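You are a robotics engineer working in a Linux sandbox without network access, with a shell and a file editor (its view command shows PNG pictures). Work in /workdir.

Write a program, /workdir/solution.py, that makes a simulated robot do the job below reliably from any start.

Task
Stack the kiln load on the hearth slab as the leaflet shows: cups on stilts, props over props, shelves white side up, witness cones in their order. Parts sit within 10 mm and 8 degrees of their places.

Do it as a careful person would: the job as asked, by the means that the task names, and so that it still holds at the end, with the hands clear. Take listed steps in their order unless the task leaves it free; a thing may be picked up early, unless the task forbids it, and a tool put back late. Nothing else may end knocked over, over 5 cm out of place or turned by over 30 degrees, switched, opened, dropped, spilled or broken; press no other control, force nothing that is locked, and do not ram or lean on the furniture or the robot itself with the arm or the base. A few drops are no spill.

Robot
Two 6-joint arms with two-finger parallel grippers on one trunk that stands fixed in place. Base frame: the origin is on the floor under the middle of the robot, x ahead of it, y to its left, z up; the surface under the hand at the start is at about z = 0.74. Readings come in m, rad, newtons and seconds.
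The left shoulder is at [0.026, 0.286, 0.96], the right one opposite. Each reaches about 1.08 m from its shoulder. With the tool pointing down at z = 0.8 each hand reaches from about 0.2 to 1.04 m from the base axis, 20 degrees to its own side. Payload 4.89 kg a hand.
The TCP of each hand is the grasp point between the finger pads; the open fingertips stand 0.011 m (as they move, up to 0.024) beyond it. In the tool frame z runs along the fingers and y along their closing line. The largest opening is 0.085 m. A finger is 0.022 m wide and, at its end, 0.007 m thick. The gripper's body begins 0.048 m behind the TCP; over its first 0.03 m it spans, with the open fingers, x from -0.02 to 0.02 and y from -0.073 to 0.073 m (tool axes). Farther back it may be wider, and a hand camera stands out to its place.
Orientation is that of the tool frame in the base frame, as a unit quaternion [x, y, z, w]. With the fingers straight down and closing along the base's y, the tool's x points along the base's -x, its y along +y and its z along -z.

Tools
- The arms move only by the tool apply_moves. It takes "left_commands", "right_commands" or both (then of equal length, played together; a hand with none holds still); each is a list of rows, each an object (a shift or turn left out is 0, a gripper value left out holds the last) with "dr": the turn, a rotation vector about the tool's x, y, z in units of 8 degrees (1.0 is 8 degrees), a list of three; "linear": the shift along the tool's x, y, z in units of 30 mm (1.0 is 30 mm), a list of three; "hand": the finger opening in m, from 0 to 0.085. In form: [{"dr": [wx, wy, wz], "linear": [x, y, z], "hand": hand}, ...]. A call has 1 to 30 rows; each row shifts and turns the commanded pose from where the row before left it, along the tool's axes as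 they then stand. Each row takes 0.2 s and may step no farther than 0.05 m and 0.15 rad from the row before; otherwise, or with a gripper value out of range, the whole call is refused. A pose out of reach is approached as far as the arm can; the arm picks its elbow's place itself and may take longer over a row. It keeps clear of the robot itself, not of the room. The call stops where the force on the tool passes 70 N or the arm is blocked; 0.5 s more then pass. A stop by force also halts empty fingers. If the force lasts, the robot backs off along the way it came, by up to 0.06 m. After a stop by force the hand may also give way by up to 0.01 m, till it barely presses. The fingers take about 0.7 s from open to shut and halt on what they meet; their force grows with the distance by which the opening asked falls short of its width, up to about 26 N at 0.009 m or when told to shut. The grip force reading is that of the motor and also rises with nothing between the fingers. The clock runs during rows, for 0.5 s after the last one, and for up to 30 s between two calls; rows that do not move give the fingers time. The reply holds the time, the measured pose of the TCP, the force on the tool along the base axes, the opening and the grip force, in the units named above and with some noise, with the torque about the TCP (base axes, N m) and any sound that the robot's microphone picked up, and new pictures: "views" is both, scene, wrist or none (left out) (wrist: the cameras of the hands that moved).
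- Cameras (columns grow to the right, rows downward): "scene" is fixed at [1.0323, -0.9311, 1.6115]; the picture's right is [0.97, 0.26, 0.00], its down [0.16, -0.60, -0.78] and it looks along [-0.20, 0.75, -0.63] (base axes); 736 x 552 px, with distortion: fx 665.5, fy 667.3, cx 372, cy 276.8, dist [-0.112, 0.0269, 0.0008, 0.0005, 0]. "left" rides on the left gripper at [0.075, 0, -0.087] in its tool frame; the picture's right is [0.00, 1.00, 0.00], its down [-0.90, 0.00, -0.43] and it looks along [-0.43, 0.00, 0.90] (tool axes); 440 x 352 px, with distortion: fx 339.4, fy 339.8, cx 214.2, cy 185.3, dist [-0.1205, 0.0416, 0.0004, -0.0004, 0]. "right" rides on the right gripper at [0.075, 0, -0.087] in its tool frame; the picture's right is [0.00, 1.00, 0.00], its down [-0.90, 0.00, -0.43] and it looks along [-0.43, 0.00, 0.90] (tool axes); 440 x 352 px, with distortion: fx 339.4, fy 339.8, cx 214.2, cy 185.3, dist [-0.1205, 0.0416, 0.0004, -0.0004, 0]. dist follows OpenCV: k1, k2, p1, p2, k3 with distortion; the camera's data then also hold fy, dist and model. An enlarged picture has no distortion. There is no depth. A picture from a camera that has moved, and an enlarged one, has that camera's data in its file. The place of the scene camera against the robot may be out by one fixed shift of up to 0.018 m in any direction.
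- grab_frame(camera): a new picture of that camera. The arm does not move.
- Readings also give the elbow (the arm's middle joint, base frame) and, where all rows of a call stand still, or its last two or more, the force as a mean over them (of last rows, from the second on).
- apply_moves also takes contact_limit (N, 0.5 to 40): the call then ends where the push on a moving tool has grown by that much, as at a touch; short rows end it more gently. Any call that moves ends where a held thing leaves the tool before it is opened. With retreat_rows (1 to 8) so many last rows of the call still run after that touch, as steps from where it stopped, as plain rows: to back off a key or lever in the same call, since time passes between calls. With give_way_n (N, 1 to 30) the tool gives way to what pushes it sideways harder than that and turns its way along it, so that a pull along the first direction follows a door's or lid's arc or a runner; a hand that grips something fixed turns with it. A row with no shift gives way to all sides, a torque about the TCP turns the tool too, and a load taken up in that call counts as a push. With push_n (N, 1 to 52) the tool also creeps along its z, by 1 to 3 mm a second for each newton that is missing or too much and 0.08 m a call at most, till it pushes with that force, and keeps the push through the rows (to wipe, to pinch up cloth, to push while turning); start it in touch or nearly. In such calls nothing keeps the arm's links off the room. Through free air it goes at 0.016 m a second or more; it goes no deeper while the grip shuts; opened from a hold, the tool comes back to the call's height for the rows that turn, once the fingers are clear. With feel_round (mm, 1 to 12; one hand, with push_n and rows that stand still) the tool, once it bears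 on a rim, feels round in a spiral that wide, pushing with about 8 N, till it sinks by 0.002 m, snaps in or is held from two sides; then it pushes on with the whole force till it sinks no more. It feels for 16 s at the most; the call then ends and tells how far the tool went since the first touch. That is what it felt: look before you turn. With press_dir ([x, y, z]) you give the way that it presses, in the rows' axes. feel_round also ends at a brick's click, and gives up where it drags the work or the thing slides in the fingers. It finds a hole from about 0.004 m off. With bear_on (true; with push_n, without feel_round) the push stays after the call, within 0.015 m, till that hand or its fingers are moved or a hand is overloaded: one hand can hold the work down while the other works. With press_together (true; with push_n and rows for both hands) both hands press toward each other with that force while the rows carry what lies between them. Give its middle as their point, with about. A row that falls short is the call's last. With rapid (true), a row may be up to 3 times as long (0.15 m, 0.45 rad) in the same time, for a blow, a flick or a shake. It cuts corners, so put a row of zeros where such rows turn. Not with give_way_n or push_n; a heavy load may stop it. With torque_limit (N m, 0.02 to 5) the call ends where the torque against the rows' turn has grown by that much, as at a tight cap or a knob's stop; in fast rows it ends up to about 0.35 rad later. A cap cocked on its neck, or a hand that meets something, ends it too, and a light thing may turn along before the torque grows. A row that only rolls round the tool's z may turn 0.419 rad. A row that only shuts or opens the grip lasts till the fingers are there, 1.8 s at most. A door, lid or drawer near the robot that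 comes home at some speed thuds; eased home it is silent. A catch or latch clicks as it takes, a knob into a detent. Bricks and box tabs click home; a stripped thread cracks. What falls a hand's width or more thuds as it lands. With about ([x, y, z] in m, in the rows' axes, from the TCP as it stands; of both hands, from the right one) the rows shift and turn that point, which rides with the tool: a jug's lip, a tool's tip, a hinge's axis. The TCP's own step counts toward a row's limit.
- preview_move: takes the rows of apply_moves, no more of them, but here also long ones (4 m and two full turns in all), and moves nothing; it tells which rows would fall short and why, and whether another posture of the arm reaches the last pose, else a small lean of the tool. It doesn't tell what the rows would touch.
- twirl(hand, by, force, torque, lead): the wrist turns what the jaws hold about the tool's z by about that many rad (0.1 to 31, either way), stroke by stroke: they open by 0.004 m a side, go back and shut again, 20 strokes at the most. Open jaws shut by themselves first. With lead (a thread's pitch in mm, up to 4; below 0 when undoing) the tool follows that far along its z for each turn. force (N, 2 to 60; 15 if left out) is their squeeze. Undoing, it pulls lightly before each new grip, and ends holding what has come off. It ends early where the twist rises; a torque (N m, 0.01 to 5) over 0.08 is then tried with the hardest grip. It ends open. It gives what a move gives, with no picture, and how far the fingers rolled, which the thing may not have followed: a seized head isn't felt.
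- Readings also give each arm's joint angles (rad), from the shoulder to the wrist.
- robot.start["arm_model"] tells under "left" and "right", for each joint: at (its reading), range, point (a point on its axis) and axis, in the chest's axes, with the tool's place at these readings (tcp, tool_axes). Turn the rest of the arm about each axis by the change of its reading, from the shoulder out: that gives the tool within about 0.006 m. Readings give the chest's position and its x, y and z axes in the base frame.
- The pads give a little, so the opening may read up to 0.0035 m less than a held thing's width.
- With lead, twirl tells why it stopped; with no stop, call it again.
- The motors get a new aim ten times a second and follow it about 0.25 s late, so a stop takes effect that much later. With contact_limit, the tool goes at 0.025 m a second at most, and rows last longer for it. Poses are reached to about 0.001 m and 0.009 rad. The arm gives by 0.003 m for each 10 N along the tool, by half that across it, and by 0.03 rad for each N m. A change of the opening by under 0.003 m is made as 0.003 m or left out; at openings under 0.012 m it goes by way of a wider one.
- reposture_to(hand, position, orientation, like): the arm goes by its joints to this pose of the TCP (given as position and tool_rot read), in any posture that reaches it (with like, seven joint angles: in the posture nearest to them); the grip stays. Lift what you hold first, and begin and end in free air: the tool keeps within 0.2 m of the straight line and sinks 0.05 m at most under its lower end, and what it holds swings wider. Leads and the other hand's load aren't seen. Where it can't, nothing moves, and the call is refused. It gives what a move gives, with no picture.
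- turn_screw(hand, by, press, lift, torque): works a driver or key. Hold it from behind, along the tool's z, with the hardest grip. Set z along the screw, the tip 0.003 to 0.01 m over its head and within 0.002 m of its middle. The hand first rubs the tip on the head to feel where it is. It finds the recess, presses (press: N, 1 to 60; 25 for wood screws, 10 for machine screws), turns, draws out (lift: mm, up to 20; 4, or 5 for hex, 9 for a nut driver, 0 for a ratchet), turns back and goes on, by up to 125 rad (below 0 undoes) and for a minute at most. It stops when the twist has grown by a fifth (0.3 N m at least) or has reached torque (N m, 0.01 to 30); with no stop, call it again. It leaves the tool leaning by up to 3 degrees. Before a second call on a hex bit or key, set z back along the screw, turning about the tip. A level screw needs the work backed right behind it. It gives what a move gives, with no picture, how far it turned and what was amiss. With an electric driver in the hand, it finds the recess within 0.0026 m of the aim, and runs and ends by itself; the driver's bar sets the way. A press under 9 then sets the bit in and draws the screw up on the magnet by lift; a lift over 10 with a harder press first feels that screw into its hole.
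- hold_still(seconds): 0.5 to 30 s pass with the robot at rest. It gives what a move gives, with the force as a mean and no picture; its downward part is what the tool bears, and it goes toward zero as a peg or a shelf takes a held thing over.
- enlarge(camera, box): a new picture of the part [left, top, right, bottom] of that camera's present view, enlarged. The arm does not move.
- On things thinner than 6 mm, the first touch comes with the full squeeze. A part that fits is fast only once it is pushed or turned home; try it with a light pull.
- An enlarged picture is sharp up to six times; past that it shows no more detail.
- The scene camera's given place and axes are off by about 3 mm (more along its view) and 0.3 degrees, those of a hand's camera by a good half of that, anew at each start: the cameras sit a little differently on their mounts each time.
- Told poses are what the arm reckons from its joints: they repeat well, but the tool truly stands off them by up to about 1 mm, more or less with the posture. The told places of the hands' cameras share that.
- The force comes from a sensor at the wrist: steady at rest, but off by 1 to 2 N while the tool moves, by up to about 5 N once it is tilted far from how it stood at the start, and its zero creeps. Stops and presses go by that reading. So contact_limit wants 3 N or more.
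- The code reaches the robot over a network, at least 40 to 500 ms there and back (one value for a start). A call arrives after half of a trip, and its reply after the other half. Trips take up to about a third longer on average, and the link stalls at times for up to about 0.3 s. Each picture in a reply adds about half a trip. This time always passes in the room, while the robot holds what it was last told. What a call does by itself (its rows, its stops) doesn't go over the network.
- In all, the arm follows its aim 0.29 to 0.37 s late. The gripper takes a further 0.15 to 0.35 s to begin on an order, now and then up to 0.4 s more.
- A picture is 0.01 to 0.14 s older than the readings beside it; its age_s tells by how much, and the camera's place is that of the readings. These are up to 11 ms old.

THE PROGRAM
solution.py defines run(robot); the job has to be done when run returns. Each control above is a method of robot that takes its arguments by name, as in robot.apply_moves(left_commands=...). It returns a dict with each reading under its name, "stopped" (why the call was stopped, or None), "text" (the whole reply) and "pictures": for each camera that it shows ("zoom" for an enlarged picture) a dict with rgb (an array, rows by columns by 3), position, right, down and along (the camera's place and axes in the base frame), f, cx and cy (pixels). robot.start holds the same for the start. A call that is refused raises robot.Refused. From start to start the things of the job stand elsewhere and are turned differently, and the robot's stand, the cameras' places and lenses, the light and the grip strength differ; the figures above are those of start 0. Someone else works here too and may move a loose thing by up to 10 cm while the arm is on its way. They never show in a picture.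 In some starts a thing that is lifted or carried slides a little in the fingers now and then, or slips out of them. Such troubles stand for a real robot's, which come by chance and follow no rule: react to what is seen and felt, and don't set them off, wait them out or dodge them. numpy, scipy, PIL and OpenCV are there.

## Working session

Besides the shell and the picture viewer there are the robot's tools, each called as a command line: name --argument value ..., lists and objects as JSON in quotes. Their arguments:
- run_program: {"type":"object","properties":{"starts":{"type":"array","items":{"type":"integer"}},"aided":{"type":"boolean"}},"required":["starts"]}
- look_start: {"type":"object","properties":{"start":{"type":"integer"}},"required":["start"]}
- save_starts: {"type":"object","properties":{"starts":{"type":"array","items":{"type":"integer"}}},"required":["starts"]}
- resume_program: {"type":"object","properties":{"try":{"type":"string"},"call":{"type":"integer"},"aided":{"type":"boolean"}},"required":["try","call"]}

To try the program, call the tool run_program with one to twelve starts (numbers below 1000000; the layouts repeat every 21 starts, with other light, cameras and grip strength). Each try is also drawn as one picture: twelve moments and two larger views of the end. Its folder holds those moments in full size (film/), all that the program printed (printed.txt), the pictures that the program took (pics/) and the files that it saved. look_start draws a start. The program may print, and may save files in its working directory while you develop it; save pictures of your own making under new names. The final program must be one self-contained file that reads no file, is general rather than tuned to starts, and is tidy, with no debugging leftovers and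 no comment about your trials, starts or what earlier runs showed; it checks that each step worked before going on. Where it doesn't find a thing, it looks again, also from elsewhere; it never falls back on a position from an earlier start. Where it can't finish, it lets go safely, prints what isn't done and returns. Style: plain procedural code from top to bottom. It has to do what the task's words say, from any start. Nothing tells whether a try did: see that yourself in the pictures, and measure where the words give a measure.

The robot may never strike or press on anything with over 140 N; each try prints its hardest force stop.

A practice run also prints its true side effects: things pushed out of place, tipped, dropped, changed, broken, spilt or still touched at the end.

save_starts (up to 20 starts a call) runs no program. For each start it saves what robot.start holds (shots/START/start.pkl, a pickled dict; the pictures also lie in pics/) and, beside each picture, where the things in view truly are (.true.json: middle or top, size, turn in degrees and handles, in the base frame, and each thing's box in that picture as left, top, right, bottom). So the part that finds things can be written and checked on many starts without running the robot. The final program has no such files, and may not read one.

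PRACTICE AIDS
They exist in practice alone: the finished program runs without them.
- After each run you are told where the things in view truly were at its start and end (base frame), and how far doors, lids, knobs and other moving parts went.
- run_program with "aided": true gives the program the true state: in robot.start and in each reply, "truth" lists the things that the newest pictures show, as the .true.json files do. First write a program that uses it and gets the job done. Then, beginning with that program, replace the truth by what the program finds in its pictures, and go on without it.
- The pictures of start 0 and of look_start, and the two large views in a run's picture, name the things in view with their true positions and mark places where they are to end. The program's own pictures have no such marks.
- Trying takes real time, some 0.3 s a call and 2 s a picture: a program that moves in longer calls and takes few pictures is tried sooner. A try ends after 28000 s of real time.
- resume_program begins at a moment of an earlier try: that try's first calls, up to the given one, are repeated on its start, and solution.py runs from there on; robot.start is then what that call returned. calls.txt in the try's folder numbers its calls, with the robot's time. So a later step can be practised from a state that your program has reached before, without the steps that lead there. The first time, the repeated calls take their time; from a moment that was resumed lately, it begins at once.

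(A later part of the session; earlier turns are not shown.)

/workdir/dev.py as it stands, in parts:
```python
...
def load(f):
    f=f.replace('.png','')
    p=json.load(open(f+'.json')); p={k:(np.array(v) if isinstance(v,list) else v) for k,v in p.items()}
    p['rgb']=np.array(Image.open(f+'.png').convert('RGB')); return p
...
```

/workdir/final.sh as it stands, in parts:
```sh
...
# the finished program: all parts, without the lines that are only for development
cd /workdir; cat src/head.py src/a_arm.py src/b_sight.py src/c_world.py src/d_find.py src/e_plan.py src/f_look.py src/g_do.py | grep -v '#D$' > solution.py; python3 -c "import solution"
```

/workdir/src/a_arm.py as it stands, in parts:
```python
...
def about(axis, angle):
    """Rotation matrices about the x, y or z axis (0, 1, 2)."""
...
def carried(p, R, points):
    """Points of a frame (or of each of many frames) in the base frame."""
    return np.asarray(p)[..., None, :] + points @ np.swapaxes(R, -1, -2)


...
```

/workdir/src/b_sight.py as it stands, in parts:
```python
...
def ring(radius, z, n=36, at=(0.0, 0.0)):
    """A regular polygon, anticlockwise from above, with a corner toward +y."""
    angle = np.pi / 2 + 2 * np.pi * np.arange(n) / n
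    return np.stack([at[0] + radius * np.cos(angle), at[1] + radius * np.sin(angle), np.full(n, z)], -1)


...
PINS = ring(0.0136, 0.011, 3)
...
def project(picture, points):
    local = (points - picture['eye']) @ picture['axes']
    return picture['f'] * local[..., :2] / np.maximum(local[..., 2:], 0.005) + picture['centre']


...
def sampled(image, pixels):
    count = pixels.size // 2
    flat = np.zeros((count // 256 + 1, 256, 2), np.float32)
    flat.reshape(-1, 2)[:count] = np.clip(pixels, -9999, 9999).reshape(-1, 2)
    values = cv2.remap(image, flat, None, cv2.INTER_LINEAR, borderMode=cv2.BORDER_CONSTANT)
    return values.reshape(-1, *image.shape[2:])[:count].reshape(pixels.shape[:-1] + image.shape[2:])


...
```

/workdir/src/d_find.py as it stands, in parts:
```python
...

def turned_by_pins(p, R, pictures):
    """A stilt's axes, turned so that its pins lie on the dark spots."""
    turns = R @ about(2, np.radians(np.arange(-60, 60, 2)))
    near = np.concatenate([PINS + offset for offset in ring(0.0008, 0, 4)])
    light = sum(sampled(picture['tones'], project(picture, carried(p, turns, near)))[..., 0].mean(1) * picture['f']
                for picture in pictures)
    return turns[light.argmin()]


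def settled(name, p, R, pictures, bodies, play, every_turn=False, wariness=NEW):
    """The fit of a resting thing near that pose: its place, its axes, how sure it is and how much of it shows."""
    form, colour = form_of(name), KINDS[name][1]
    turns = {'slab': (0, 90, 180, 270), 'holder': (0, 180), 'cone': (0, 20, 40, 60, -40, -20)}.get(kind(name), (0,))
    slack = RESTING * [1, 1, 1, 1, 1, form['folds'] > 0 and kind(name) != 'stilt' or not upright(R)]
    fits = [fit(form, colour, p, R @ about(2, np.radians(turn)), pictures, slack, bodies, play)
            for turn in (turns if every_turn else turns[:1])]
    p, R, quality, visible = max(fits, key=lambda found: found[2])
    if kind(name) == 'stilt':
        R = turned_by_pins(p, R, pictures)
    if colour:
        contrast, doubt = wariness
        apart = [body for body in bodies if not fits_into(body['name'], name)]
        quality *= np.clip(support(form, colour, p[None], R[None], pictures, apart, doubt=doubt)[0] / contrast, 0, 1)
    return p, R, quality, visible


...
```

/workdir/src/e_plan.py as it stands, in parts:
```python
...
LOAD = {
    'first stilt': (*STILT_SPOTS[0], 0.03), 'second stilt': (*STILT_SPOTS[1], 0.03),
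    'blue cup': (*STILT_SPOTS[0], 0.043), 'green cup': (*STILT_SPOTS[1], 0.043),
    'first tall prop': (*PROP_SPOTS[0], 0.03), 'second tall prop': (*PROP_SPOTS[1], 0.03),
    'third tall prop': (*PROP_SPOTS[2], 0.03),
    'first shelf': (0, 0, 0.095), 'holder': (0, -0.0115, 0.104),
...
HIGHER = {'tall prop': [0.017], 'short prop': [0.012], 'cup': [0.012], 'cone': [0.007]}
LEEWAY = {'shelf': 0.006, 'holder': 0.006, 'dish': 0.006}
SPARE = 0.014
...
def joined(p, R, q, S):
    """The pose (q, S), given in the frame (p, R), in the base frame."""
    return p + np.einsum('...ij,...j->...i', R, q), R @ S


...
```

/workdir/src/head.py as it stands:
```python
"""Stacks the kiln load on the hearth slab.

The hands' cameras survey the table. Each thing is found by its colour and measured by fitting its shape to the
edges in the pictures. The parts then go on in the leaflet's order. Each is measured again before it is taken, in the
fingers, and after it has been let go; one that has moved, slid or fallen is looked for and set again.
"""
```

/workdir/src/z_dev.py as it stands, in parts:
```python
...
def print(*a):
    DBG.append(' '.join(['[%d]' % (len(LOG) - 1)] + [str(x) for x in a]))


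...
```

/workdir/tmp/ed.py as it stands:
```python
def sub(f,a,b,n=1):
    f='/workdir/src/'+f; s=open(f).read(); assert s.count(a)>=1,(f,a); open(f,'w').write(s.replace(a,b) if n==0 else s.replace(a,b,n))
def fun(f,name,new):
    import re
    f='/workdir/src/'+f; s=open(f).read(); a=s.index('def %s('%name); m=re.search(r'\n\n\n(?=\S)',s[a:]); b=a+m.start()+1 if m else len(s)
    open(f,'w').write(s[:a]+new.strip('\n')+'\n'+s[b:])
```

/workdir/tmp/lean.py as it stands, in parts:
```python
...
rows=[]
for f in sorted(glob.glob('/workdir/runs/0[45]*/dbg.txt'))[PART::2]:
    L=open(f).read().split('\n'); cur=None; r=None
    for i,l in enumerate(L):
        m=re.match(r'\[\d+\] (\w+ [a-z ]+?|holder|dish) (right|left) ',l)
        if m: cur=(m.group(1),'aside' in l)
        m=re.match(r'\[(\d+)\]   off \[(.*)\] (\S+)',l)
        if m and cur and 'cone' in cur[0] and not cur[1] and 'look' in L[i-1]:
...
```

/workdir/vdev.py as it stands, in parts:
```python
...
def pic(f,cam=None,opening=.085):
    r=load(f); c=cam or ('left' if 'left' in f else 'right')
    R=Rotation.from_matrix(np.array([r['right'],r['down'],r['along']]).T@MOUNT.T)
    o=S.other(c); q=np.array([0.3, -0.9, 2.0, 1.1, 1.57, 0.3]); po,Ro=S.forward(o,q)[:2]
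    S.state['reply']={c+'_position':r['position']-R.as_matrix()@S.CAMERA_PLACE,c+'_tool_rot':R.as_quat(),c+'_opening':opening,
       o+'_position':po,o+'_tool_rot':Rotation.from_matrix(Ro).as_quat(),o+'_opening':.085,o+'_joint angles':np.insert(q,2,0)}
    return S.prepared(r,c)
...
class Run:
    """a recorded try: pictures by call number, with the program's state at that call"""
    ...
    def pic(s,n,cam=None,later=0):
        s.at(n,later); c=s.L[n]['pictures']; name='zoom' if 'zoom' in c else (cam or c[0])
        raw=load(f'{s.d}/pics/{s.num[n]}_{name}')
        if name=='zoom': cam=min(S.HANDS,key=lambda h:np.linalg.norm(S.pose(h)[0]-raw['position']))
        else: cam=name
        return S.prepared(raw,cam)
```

View /workdir/tmp/m.png

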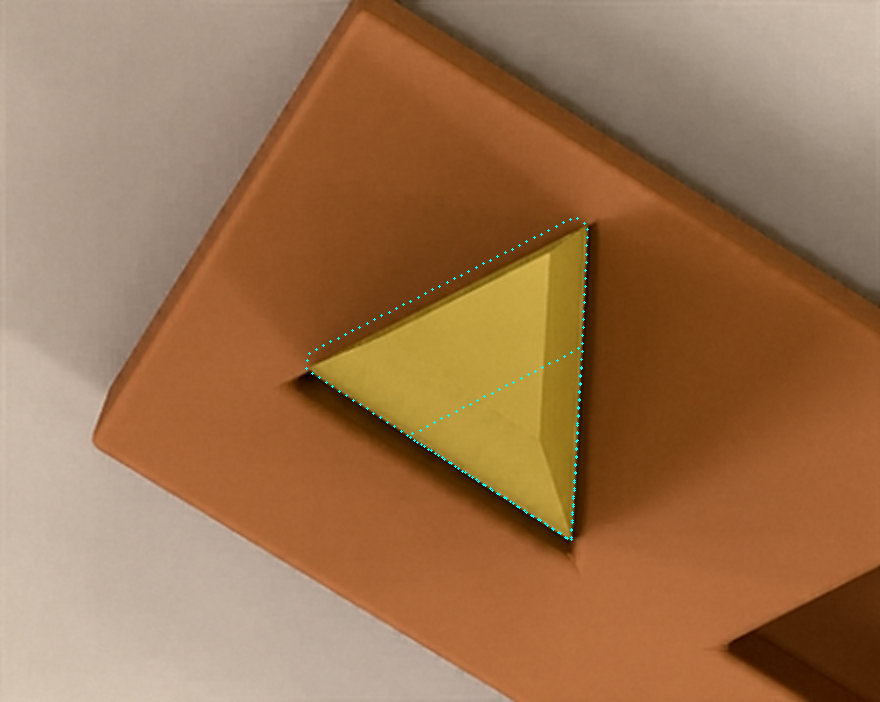

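```bash
cd /workdir; cat > tmp/lean2.py <<'E'
from vdev import *
import re
np.set_printoptions(precision=1,suppress=True,linewidth=200)
rows=[]
for f in sorted(glob.glob('/workdir/runs/0[45]*/dbg.txt')):
    L=open(f).read().split('\n'); cur=None; G=None
    for i,l in enumerate(L):
        m=re.match(r'\[\d+\] (\w+ [a-z ]+?|holder|dish) (right|left) ',l)
        if m: cur=(m.group(1),'aside' in l)
        m=re.match(r'\[(\d+)\]   off \[(.*)\] (\S+)',l)
        if m and cur and 'cone' in cur[0] and not cur[1] and 'look' in L[i-1]:
            n=int(m.group(1)); G=G or pickle.load(open(f[:-7]+'log.pkl','rb'))
            P=G[min(n+1,len(G)-1)]['state']['places']
            if cur[0] not in P or 'holder' not in P: continue
            g=S.joined(*P['holder'],np.subtract(S.LOAD[cur[0]],S.LOAD['holder']),np.eye(3))
            rows.append((1000*np.linalg.norm(P[cur[0]][0]-g[0]),f[-20:-8],n,L[i-1]))
rows.sort(key=lambda r:-r[0]); print(len(rows),np.percentile([r[0] for r in rows],[50,90,99]))
for r in rows[:8]: print(r)
E
python3 -c "exec(open('tmp/lean2.py').read())"
```

```text
251 [  0.8   1.2 210.1]
(np.float64(414.8324802989107), '042_start132', 244, '[244]   look 0.86 [-1.5  0.5  0. ] [-0.   0.   0.5]')
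(np.float64(413.42522024771154), '042_start132', 281, '[281]   look 0.85 [-0.1  1.2  0. ] [-0.   0.  -0.1]')
(np.float64(412.58960036194316), '054_start271', 212, '[212]   look 0.91 [ 0.7 -1.6 -0. ] [ 0.  -0.   0.3]')
(np.float64(7.647252942581326), '043_start140', 264, '[264]   look 0.88 [-4.8 -5.8  0. ] [-0.   0.  -0.5]')
(np.float64(2.5340015805590896), '044_start155', 190, '[190]   look 0.93 [ 1.5  1.  -0. ] [ 0.   0.  -0.8]')
(np.float64(1.9398332119327246), '054_start281', 169, '[169]   look 0.89 [ 1.6  0.2 -0. ] [ 0.   0.  -1.9]')
(np.float64(1.8252891534994597), '044_start154', 212, '[212]   look 0.90 [-0.8  1.9  0. ] [-0.  0.  0.]')
(np.float64(1.8243826568752406), '042_start133', 174, '[174]   look 0.90 [-0.6  2.   0. ] [-0.   0.   0.7]')
```

```bash
cd /workdir; python3 - <<'E'
exec(open('tmp/ed.py').read())
sub('e_plan.py',"LEEWAY = {'shelf': 0.006, 'holder': 0.006, 'dish': 0.006}","LEEWAY = {'shelf': 0.006, 'holder': 0.006, 'dish': 0.006, 'cone': 0.0028}")
fun('d_find.py','turned_by_pins','''
def turned_by_pins(p, R, pictures):
    """A stilt's axes, turned so that its pins lie on the dark spots, and how much darker than its face these are."""
    turns = R @ about(2, np.radians(np.arange(-60, 60, 2)))
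    near = np.concatenate([PINS + offset for offset in ring(0.0008, 0, 4)])
    light = [sampled(picture['tones'], project(picture, carried(p, turns, near)))[..., 0] for picture in pictures]
    light = np.average(light, 0, [picture['f'] for picture in pictures]).mean(1)
    return turns[light.argmin()], np.median(light) - light.min()
''')
sub('d_find.py','R = turned_by_pins(p, R, pictures)','R = turned_by_pins(p, R, pictures)[0]')
E
./mk.sh z_dev; cat > tmp/pins.py <<'E'
from vdev import *
import re
rows=[]
for f in sorted(glob.glob('/workdir/runs/0[45]*/dbg.txt'))[PART::2]:
    L=open(f).read().split('\n'); cur=None; r=None
    for i,l in enumerate(L):
        m=re.match(r'\[\d+\] (\w+ [a-z ]+?|holder|dish) (right|left) ',l)
        if m: cur=m.group(1)
        m=re.match(r'\[(\d+)\]   look (\S+)',l)
        if m and cur and 'stilt' in cur and float(m.group(2))>0.4:
            n=int(m.group(1))
            try:
                r=r or Run(f.split('/')[-2])
                if 'zoom' not in r.L[n]['pictures']: continue
                Z=r.pic(n); p,R=r.L[n+1]['state']['places'][cur]
            except Exception as e: continue
            rows.append((S.turned_by_pins(p,R,[Z])[1],f[-20:-8],n,round(R[2,2],2)))
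rows.sort(); print(len(rows),np.percentile([r[0] for r in rows],[1,5,50,95]))
for r in rows[:6]: print(r)
E
(python3 -c "PART=0;exec(open('tmp/pins.py').read())" > tmp/o0.txt 2>&1 &  python3 -c "PART=1;exec(open('tmp/pins.py').read())" > tmp/o1.txt 2>&1; wait); cat tmp/o0.txt tmp/o1.txt
```

```text
181 [1.  1.  1.1 1.3]
(np.float64(0.8489977518717451), '049_start249', 48, np.float64(1.0))
(np.float64(0.8878734707832336), '056_start266', 39, np.float64(0.89))
(np.float64(0.9926349322001133), '049_start249', 35, np.float64(1.0))
(np.float64(0.9969531496365871), '044_start154', 47, np.float64(1.0))
(np.float64(0.9971354802449541), '056_start289', 24, np.float64(1.0))
(np.float64(0.9972738424936933), '042_start130', 34, np.float64(1.0))
181 [1.  1.  1.1 1.3]
(np.float64(0.9808593591054278), '053_start261', 48, np.float64(1.0))
(np.float64(0.9955172340075169), '043_start149', 34, np.float64(1.0))
(np.float64(1.0016540090243025), '044_start152', 34, np.float64(1.0))
(np.float64(1.003194610277812), '044_start152', 47, np.float64(1.0))
(np.float64(1.0154638687769575), '044_start152', 36, np.float64(1.0))
(np.float64(1.0227935314178467), '042_start133', 48, np.float64(1.0))
```

```bash
cd /workdir; ls; wc -l src/*.py solution.py tmp/final_v3.py; cat final.sh mk.sh
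```

```text
base0.py
build.sh
calib.py
chk.py
dev.py
endview.py
ev.py
ev2.py
fake.py
final.sh
hold.py
kin.py
meas.py
midview.py
mk.sh
mont.py
pics
res.sh
runs
shots
solution.py
src
start0
tmp
vdev.py
   319 src/a_arm.py
   420 src/b_sight.py
    69 src/c_world.py
   332 src/d_find.py
   333 src/e_plan.py
   226 src/f_look.py
   405 src/g_do.py
     6 src/head.py
    66 src/z_base.py
    75 src/z_dev.py
    39 src/z_survey_test.py
    37 src/z_t.py
    40 src/z_t2.py
    27 src/z_t3.py
    28 src/z_t4.py
    48 src/z_top.py
  2179 solution.py
  2091 tmp/final_v3.py
  6740 total
#!/bin/bash
# the finished program: all parts, without the lines that are only for development
cd /workdir; cat src/head.py src/a_arm.py src/b_sight.py src/c_world.py src/d_find.py src/e_plan.py src/f_look.py src/g_do.py | grep -v '#D$' > solution.py; python3 -c "import solution"
#!/bin/bash
cd /workdir; ./build.sh a_arm b_sight c_world d_find e_plan f_look g_do "$@"; python3 -c "import solution"
```

```bash
cd /workdir; cat src/head.py src/e_plan.py
```

```text
"""Stacks the kiln load on the hearth slab.

The hands' cameras survey the table. Each thing is found by its colour and measured by fitting its shape to the
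edges in the pictures. The parts then go on in the leaflet's order. Each is measured again before it is taken, in the
fingers, and after it has been let go; one that has moved, slid or fallen is looked for and set again.
"""


# ---------------------------------------------------------------- planning

# The leaflet's steps in their order: each part's place on the slab (the slab's frame, from its underside).
LOAD = {
    'first stilt': (*STILT_SPOTS[0], 0.03), 'second stilt': (*STILT_SPOTS[1], 0.03),
    'blue cup': (*STILT_SPOTS[0], 0.043), 'green cup': (*STILT_SPOTS[1], 0.043),
    'first tall prop': (*PROP_SPOTS[0], 0.03), 'second tall prop': (*PROP_SPOTS[1], 0.03),
    'third tall prop': (*PROP_SPOTS[2], 0.03),
    'first shelf': (0, 0, 0.095), 'holder': (0, -0.0115, 0.104),
    'yellow cone': (-0.027, -0.0115, 0.107), 'pink cone': (0, -0.0115, 0.107), 'purple cone': (0.027, -0.0115, 0.107),
    'first short prop': (*PROP_SPOTS[0], 0.104), 'second short prop': (*PROP_SPOTS[1], 0.104),
    'third short prop': (*PROP_SPOTS[2], 0.104),
    'second shelf': (0, 0, 0.154), 'dish': (0, -0.01, 0.163),
}
# Parts that go by where another part truly stands.
SEATS = {'blue cup': 'first stilt', 'green cup': 'second stilt',
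         'yellow cone': 'holder', 'pink cone': 'holder', 'purple cone': 'holder'}
# How each kind is held: its width, the heights of the fingers' lowest corner and of their contact,
# how far the grip is told to shut past the width, and the degrees between the turns that suit it.
GRIPS = {
    'stilt': (0.034, 0.0025, 0.006, 0.009, 10), 'cup': (0.0494, 0.014, 0.031, 0.006, 10),
    'tall prop': (0.026, 0.028, 0.046, 0.01, 10), 'short prop': (0.026, 0.015, 0.033, 0.01, 10),
    'holder': (0.027, 0.003, 0.007, 0.01, 180), 'cone': (0.0145, 0.005, 0.008, 0.0105, 10),
    'dish': (0.0584, 0.005, 0.019, 0.007, 10), 'shelf': (0.009, 0, 0, 0.009, 90),
}
HIGHER = {'tall prop': [0.017], 'short prop': [0.012], 'cup': [0.012], 'cone': [0.007]}
LEEWAY = {'shelf': 0.006, 'holder': 0.006, 'dish': 0.006, 'cone': 0.0028}
SPARE = 0.014
AWKWARD = 4.0
TUCKED = np.array([0.3, -0.9, 2.0, 1.1, 1.57, 0.3])


def goal_of(name, places):
    seat = SEATS.get(name)
    if seat and in_place(seat, places):
        return joined(*places[seat], np.subtract(LOAD[name], LOAD[seat]), np.eye(3))
    return joined(*places['slab'], LOAD[name], np.eye(3))


def built_over(name, places):
    """Whether a later part stands on this shelf, or a later shelf lies over this part."""
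    later = [part for part in list(LOAD)[list(LOAD).index(name) + 1:] if name in SHELVES or part in SHELVES]
    return any(places[part][0][2] > TABLE + 0.09 and upright(places[part][1]) for part in later if part in places)


def in_place(name, places):
    """Whether a part is well in its place, or at least within the task's limits where it is built over."""
    if name not in places or 'slab' not in places:
        return False
    p, R = joined(*inverted(*goal_of(name, places)), *places[name])
    folds = form_of(name)['folds']
    twist = abs(wrap(heading(R[:, 0]), 2 * np.pi / folds)) if folds else 0.0
    off = np.linalg.norm(p) + (name == 'holder') * 0.015 * twist
    leeway, degrees = (0.009, 7.5) if built_over(name, places) else (LEEWAY.get(kind(name), 0.004), 6)
    return off < leeway and R[2, 2] > 0.997 and twist < np.radians(degrees)


def seated_in(name, places):
    return [part for part, seat in SEATS.items() if seat == name and part in places and np.linalg.norm(
        joined(*places[seat], np.subtract(LOAD[part], LOAD[seat]), np.eye(3))[0] - places[part][0]) < 0.006]


def to_do():
    return [name for name in LOAD if not in_place(name, state['places'])]


def grip_width(name, R):
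    """How wide a thing is between the fingers, where the tool has these axes in its frame."""
    return form_of(name)['height'] if np.abs(R[..., 2, 1]).max() > 0.9 else GRIPS[kind(name)][0]


def joined(p, R, q, S):
    """The pose (q, S), given in the frame (p, R), in the base frame."""
    return p + np.einsum('...ij,...j->...i', R, q), R @ S


def inverted(p, R):
    return -R.T @ p, R.T


def lies_flat(name, place):
    return kind(name) == 'cone' and abs(place[1][2, 2]) < 0.3


def grasps(name, place, goal):
    """Tool poses in a thing's frame and what they cost, by kind of grasp and by turn round the thing.

    A cone turns in the fingers unless it is held square; one that lies flat can only be nipped by its lower edges.
    A thing in an awkward spot may have to be taken higher up. A prop that is to be laid down is held by its ends.
    """
    width, low, contact, _, step = GRIPS[kind(name)]
    turns = about(2, np.radians(np.arange(0, 360, step)))
    found = []
    if kind(name) == 'shelf':
        for aside, skew, depth, side in product(np.arange(-4, 5) * 0.012, np.radians(np.arange(-60, 61, 10)),
                                                (0.012, 0.005, -0.002), (-1, 1)):
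            R = pointing(np.pi / 2 + skew, np.pi / 2) @ about(2, side * np.pi / 2)
            found.append(([aside, -0.08, width / 2] + min(depth, 0.04 - 0.02 * np.tan(abs(skew))) * R[:, 2], R,
                          (aside / 0.03) ** 2 + skew ** 2 + 50 * (0.012 - depth)))
    elif not upright(goal[1]):
        length = form_of(name)['height']
        for aside, side, depth in product((0.0, -0.005, 0.005, -0.01, 0.01), (-1, 1), (0.005, 0.0)):
            R = pointing(0.0, np.pi / 2) @ about(2, side * np.pi / 2)
            tip = np.array([depth, aside, length / 2])
            found.append((tip - fingertip(length) * R[:, 2], R, 100 * (abs(aside) + 0.005 - depth)))
    elif lies_flat(name, place):
        for tilt in np.radians([35, -35, 45, -45, 55, -55, -65]):
            R, depth = pointing(0.0, tilt), 0.0038 - 0.011 * np.cos(tilt)
            tip = [np.sign(tilt) * depth, 0, 0.003 + 0.011 * np.sin(abs(tilt))]
            found.append((tip - fingertip(width) * R[:, 2], R, 0.0))
    else:
        awkward = place[0][2] > TABLE + 0.002 or not upright(place[1]) or goal[0][2] <= TABLE
        rises = [0.0] + (HIGHER.get(kind(name), []) if awkward else [])
        for rise, tilt in product(rises, np.radians([0, 12, -12, 24, -24, 35, -35, 45, -45, 55, -55, -65, -75, -82])):
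            R, height = pointing(0.0, tilt), low + rise + 0.011 * np.sin(abs(tilt))
            past = np.clip((contact - height) * np.tan(abs(tilt)), min(0.008, 0.013 * abs(tilt)), 0.014)
            for depth, risk in [(past, 0.0), (0.003, 1.0)][:1 + (abs(tilt) > 0.7)]:
                found.append(([np.sign(tilt) * depth, 0, height] - fingertip(width) * R[:, 2], R,
                              0.8 * tilt ** 2 + risk + 100 * rise))
    p, R, cost = (np.array(column) for column in zip(*found))
    p, R = joined(0, turns, p[:, None], R[:, None])
    cost = cost[:, None] + np.zeros(len(turns))
    if kind(name) == 'cone':
        reach = turns[..., 1] @ ring(CONE_FOOT, 0, 3).T
        p += (reach.max(1) + reach.min(1))[:, None] / 2 * turns[..., 1]
        skew = np.ptp(reach, axis=1) - 1.5 * CONE_FOOT
        cost += np.where(is_socket(name, goal) & (skew > 0.0001), np.inf, 300 * skew)
    if lies_flat(name, place):
        cost[:, np.abs((place[1] @ turns)[:, 2, 1]) > 0.09] = np.inf
    return p, R, cost


def held_balls(name, p, R):
    """Small balls all through a thing that has this pose in the tool frame."""
    body = body_of(name, np.zeros(3), np.eye(3))
    points = np.array(list(product(*(np.linspace(-h, h, int(h / 0.01) + 2) for h in body['half']))))
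    if body['round']:
        points[:, :2] /= np.maximum(1, np.hypot(*points[:, :2].T) / body['half'][0])[:, None]
    return np.c_[carried(p, R, points + body['centre']), np.full(len(points), 0.001)]


def strain(q):
    """What it costs to pass through joint angles near those at which the arm moves badly."""
    near = np.stack([0.6 - q[..., 2], 0.55 - np.abs(q[..., 4]), np.abs(q[..., 5]) - 2.6, np.abs(q[..., 4]) - 2.5])
    return 6 * (np.maximum(near, 0) ** 2).max(-1).sum(0)


def surroundings(hand, name, places):
    """The bodies round a thing that a hand is to move, and which of them are small parts not yet in their places."""
    along = seated_in(name, places) if name == 'holder' and name in places else []
    bodies = room() + other_arm(hand, TUCKED) + state['clutter'] + thing_bodies([name] + along, places)
    loose = [part for part in LOAD if part not in SHELVES and not in_place(part, places)]
    return bodies, np.array([body.get('name') in loose for body in bodies])


def is_socket(name, goal):
    return kind(name) == 'cone' and goal[0][2] > TABLE + 0.05


def stances(hand, name, place, grasp, bodies, loose, clearance, in_socket=False):
    """For grasps of a thing at a place: the tool's poses, whether its wrist is flipped, what it costs to come along
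    the fingers and to leave upward, and which of the bodies are in the way. Only loose things may be."""
    flipped = kind(name) == 'shelf' and place[1][2, 2] > 0.7
    p, R = joined(*place, *grasp)
    lift = (0.008 if lies_flat(name, place) else 0.004) * UP
    shifts = [lift, lift - 0.03 * R[..., 2], -0.07 * R[..., 2], 0.025 * UP, 0.05 * UP]
    q, ok = inverse(hand, np.stack([p + in_socket * 0.006 * UP + shift for shift in shifts], -2),
                    R[..., None, :, :], flipped)
    ok = ok.all(-1)
    least = np.zeros(ok.shape + (len(bodies),))
    if ok.any():
        tool = gripper_balls(grip_width(name, grasp[1]) + SPARE)
        least[ok] = gaps(*arm_balls(hand, q[ok], tool), bodies, 0.02).min(-2)
    cost = strain(q) + 2 * ((1 - np.maximum(least, clearance) / 0.02) ** 2).sum(-1)
    cost += in_socket * 6 * (0.15 - R[..., 2, 0]) ** 2
    for at, axes in state['shunned'][hand]:
        cost += 4 * (np.linalg.norm(p - at, axis=-1) < 0.13) * (np.linalg.norm(R - axes, axis=(-1, -2)) < 0.5)
    if kind(name) == 'shelf':
        cost += (np.sum(np.cross(p + 0.008 * R[..., 2] - place[0], UP) * R[..., 1], -1) / 0.02) ** 2
    blocked = least < clearance
    cost = np.where(ok & ~(blocked & ~loose).any(-1), cost + 3 * blocked.sum(-1), np.inf)
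    return p, R, flipped, cost, blocked


def best_plan(name, goal, places, hand_there=None):
    """The cheapest way to take a thing from its place to the goal, by either hand or by one that is already there.

    A plan names the loose things that would have to be moved out of its way.
    """
    at, axes = places[name]
    p, R, cost = grasps(name, places[name], goal)
    ends = [(at, axes)] + ([turned_over(name, at, axes)] if 'prop' in name and not upright(axes) else [])
    turns = p.shape[1]
    period = max(1, turns // (form_of(name)['folds'] or turns))
    alike = (np.arange(turns)[:, None] - np.arange(turns)) % period == 0
    best, clearance = {'cost': np.inf, 'blockers': []}, 0.003 if hand_there else 0.005
    for hand, place in product([hand_there] if hand_there else HANDS, ends):
        extra = 0.8 * (hand == 'left')
        if best['cost'] < extra:
            continue
        bodies, loose = surroundings(hand, name, places)
        loose &= not hand_there
        tool, axes, flipped, taking, hits = stances(hand, name, place, (p, R), bodies, loose, clearance)
        leaving, more_hits = stances(hand, name, goal, (p, R), bodies, loose, clearance, is_socket(name, goal))[3:]
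        if hand_there:
            taking += 0.5 * np.linalg.norm(axes - pose(hand)[1], axis=(-1, -2))
        total = np.where(alike, extra + (cost + taking)[:, :, None] + leaving[:, None], np.inf)
        k, i, j = np.unravel_index(total.argmin(), total.shape)
        if total[k, i, j] < best['cost']:
            filled = held_balls(name, *goal)
            in_the_way = hits[k, i] | more_hits[k, j] | loose & (gaps(filled[:, :3], filled[:, 3], bodies) < 0.002)
            best = {'cost': total[k, i, j], 'name': name, 'goal': goal, 'hand': hand, 'grasp': (p[k, i], R[k, i]),
                    'stance': (tool[k, i], axes[k, i], flipped), 'back': -axes[k, i, :, 2],
                    'width': grip_width(name, R) + SPARE,
                    'blockers': [bodies[n]['name'] for n in np.flatnonzero(in_the_way)]}
    return best


def cramped_plan(name, earlier=None):
    """A plan to draw a round thing out of a cramped corner, found by trial or by improving on an earlier one.

    The trials vary the fingers' heading and tilt, how high and how far in their tips are, and the heading and tilt
    of the way in. The thing may stand off the middle till the fingers shut.
    """
    (width, lowest), place = GRIPS[kind(name)][:2], state['places'][name]
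    low = np.array([0.0, -1.4, lowest + 0.011, 0.002, -0.55, -0.4])
    high = np.array([1.6, 1.4, max(form_of(name)['height'] - 0.013, low[2]), 0.012, 0.55, 0.0])
    best = {'cost': np.inf, 'blockers': []}
    for hand, flipped, aside in [earlier['how']] if earlier else product(HANDS, (False, True), (0.0, 0.009)):
        bodies, loose = surroundings(hand, name, state['places'])
        spread = width + 0.01 + 2 * aside
        x = earlier['trial'][None] if earlier else chance.uniform(low, high, (2500, len(low)))
        for scatter in (0.1, 0.1, 0.07, 0.05, 0.03, 0.02, 0.02, 0.01, 0.005, 0.0)[5 * bool(earlier):]:
            R = pointing(x[:, 0] + np.pi * (x[:, 1] < 0), x[:, 1])
            ahead, left = np.moveaxis(about(2, x[:, 0]), -1, 0)[:2]
            p = place[0] + x[:, 2:3] * UP + x[:, 3:4] * ahead - fingertip(width) * R[..., 2]
            back = -pointing(x[:, 0] + x[:, 4], np.abs(x[:, 1]) + x[:, 5])[..., 2]
            way = [d * back for d in (0, 0.01, 0.02, 0.04, 0.07, 0.11)] + [d * back + 0.006 * UP for d in (0, 0.055)]
            q, ok = inverse(hand, np.stack(way, 1) + (p + aside * left)[:, None], R[:, None], flipped)
            ok = ok.all(1)
            if not ok.any():
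                break
            least = np.zeros((len(x), len(bodies) + 1))
            balls = arm_balls(hand, q[ok], gripper_balls(spread))
            least[ok] = gaps(*balls, bodies + [body_of(name, *place)], 0.02).min(1)
            nearness = np.where(least > 0, np.exp(-np.abs(least) / 0.005), 1 - least / 0.005)
            firm = np.where(loose, np.minimum(nearness[:, :-1], 0.3), nearness[:, :-1])
            cost = np.where(ok, strain(q) + 4 * firm[:, 1:].sum(1) + nearness[:, 0] + nearness[:, -1] ** 2
                            + 60 * (0.012 - x[:, 3] + aside) + 0.7 * flipped, np.inf)
            order = np.argsort(cost)[:10]
            k = order[0]
            if cost[k] < best['cost'] and least[k, :-1][~loose].min() > -0.001:
                best = {'cost': cost[k], 'name': name, 'goal': None, 'hand': hand, 'back': back[k], 'width': spread,
                        'grasp': joined(*inverted(*place), p[k], R[k]),
                        'stance': (p[k] + aside * left[k], R[k], flipped), 'how': (hand, flipped, aside), 'trial': x[k],
                        'blockers': [bodies[n]['name'] for n in np.flatnonzero(loose & (least[k, :-1] < 0.006))]}
                best['gaps'] = {str((bodies + [{'name': 'self'}])[n].get('name', n)): round(float(1000 * least[k, n]), 1) for n in np.flatnonzero(least[k] < 0.015)}  #D
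            x = np.repeat(x[order], 16, 0)
            x[1:] = np.clip(x[1:] + chance.normal(0, scatter, x[1:].shape) * (high - low), low, high)
    return best


def free_spots(away_from):
    """Spots on the table with room round them, clear of the shelves' way to the slab and of that point."""
    spots = np.array(list(product(np.arange(0.26, 0.9, 0.02), np.arange(0.18, 0.56, 0.02), [TABLE]))) @ BENCH.T
    room_round = np.min([distance(body, spots + 0.008 * UP) for body in state['clutter'] + thing_bodies()], 0)
    far = np.linalg.norm((spots - away_from)[:, :2], axis=1)
    cost = (far - 40 * np.minimum(room_round, 0.09)
            + 10 * np.maximum(0.42 - np.linalg.norm(spots - state['places']['slab'][0], axis=1), 0))
    cost[(far < 0.06) | (room_round < 0.05)] = np.inf
    while np.isfinite(cost.min()):
        spot = spots[cost.argmin()]
        cost[np.linalg.norm(spots - spot, axis=1) < 0.07] = np.inf
        yield spot


def rests(name, spot, lying):
    """Poses for a thing at a spot on the table: standing, and for a prop that is lying, lying too."""
    form = form_of(name)
    turns = about(2, np.radians({0: [0], 3: [0, 40, 80]}.get(form['folds'], [0, 90, 180, 270])))
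    laid = about(2, np.radians([15, 75, 135])) @ ON_EDGE if lying and 'prop' in name else []
    return [(spot, R) for R in turns] + [(spot + form['radius'] * UP - form['height'] / 2 * R[:, 2], R) for R in laid]


def plan_aside(name):
    """A plan that takes a thing to a place on the table from which it can go on well, with the cost of both."""
    places, best = state['places'], {'cost': np.inf, 'blockers': []}
    for rank, spot in enumerate(islice(free_spots(places[name][0]), 10)):
        for place in rests(name, spot, not upright(places[name][1])):
            plan = best_plan(name, place, places)
            if plan['cost'] < best['cost']:
                later = places_at_turn(name) | {name: place}
                plan['cost'] += best_plan(name, goal_of(name, later), later)['cost'] + 0.3 * rank
                best = min(best, plan, key=lambda option: option['cost'])
        if best['cost'] < AWKWARD + rank or rank == 2 and best['cost'] == np.inf:
            break
    if best['cost'] > AWKWARD + 1 and form_of(name)['height'] > 0.02 and upright(places[name][1]):
        return min(best, cramped_plan(name), key=lambda option: option['cost'])
    return best


def places_at_turn(name):
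    """Where things will be when it is this part's turn."""
    later = dict(state['places'])
    for earlier in list(LOAD)[:list(LOAD).index(name)]:
        if not in_place(earlier, later):
            later[earlier] = goal_of(earlier, later)
    return later


def next_plan(name):
    """The next move toward this step: the part to its place, or first that part or another to a handier one.

    Before a shelf goes on, parts that would be awkward to take beside it are moved too.
    """
    plan = None
    for part in to_do()[::-1] if name == SHELVES[0] else [name]:
        if part == name or part not in SHELVES:
            later = places_at_turn(part)
            plan = best_plan(part, goal_of(part, later), later)
            aside = plan_aside(part) if part not in SHELVES and plan['cost'] > AWKWARD else plan
            if aside['cost'] + 2 < plan['cost']:
                plan = aside
                break
    for _ in range(3):
        if plan['blockers']:
            plan = plan_aside(plan['blockers'][0])
    if plan['blockers'] or not np.isfinite(plan['cost']):
        forget(name)
        raise RuntimeError('no hand can get at the ' + name)
    return plan
```

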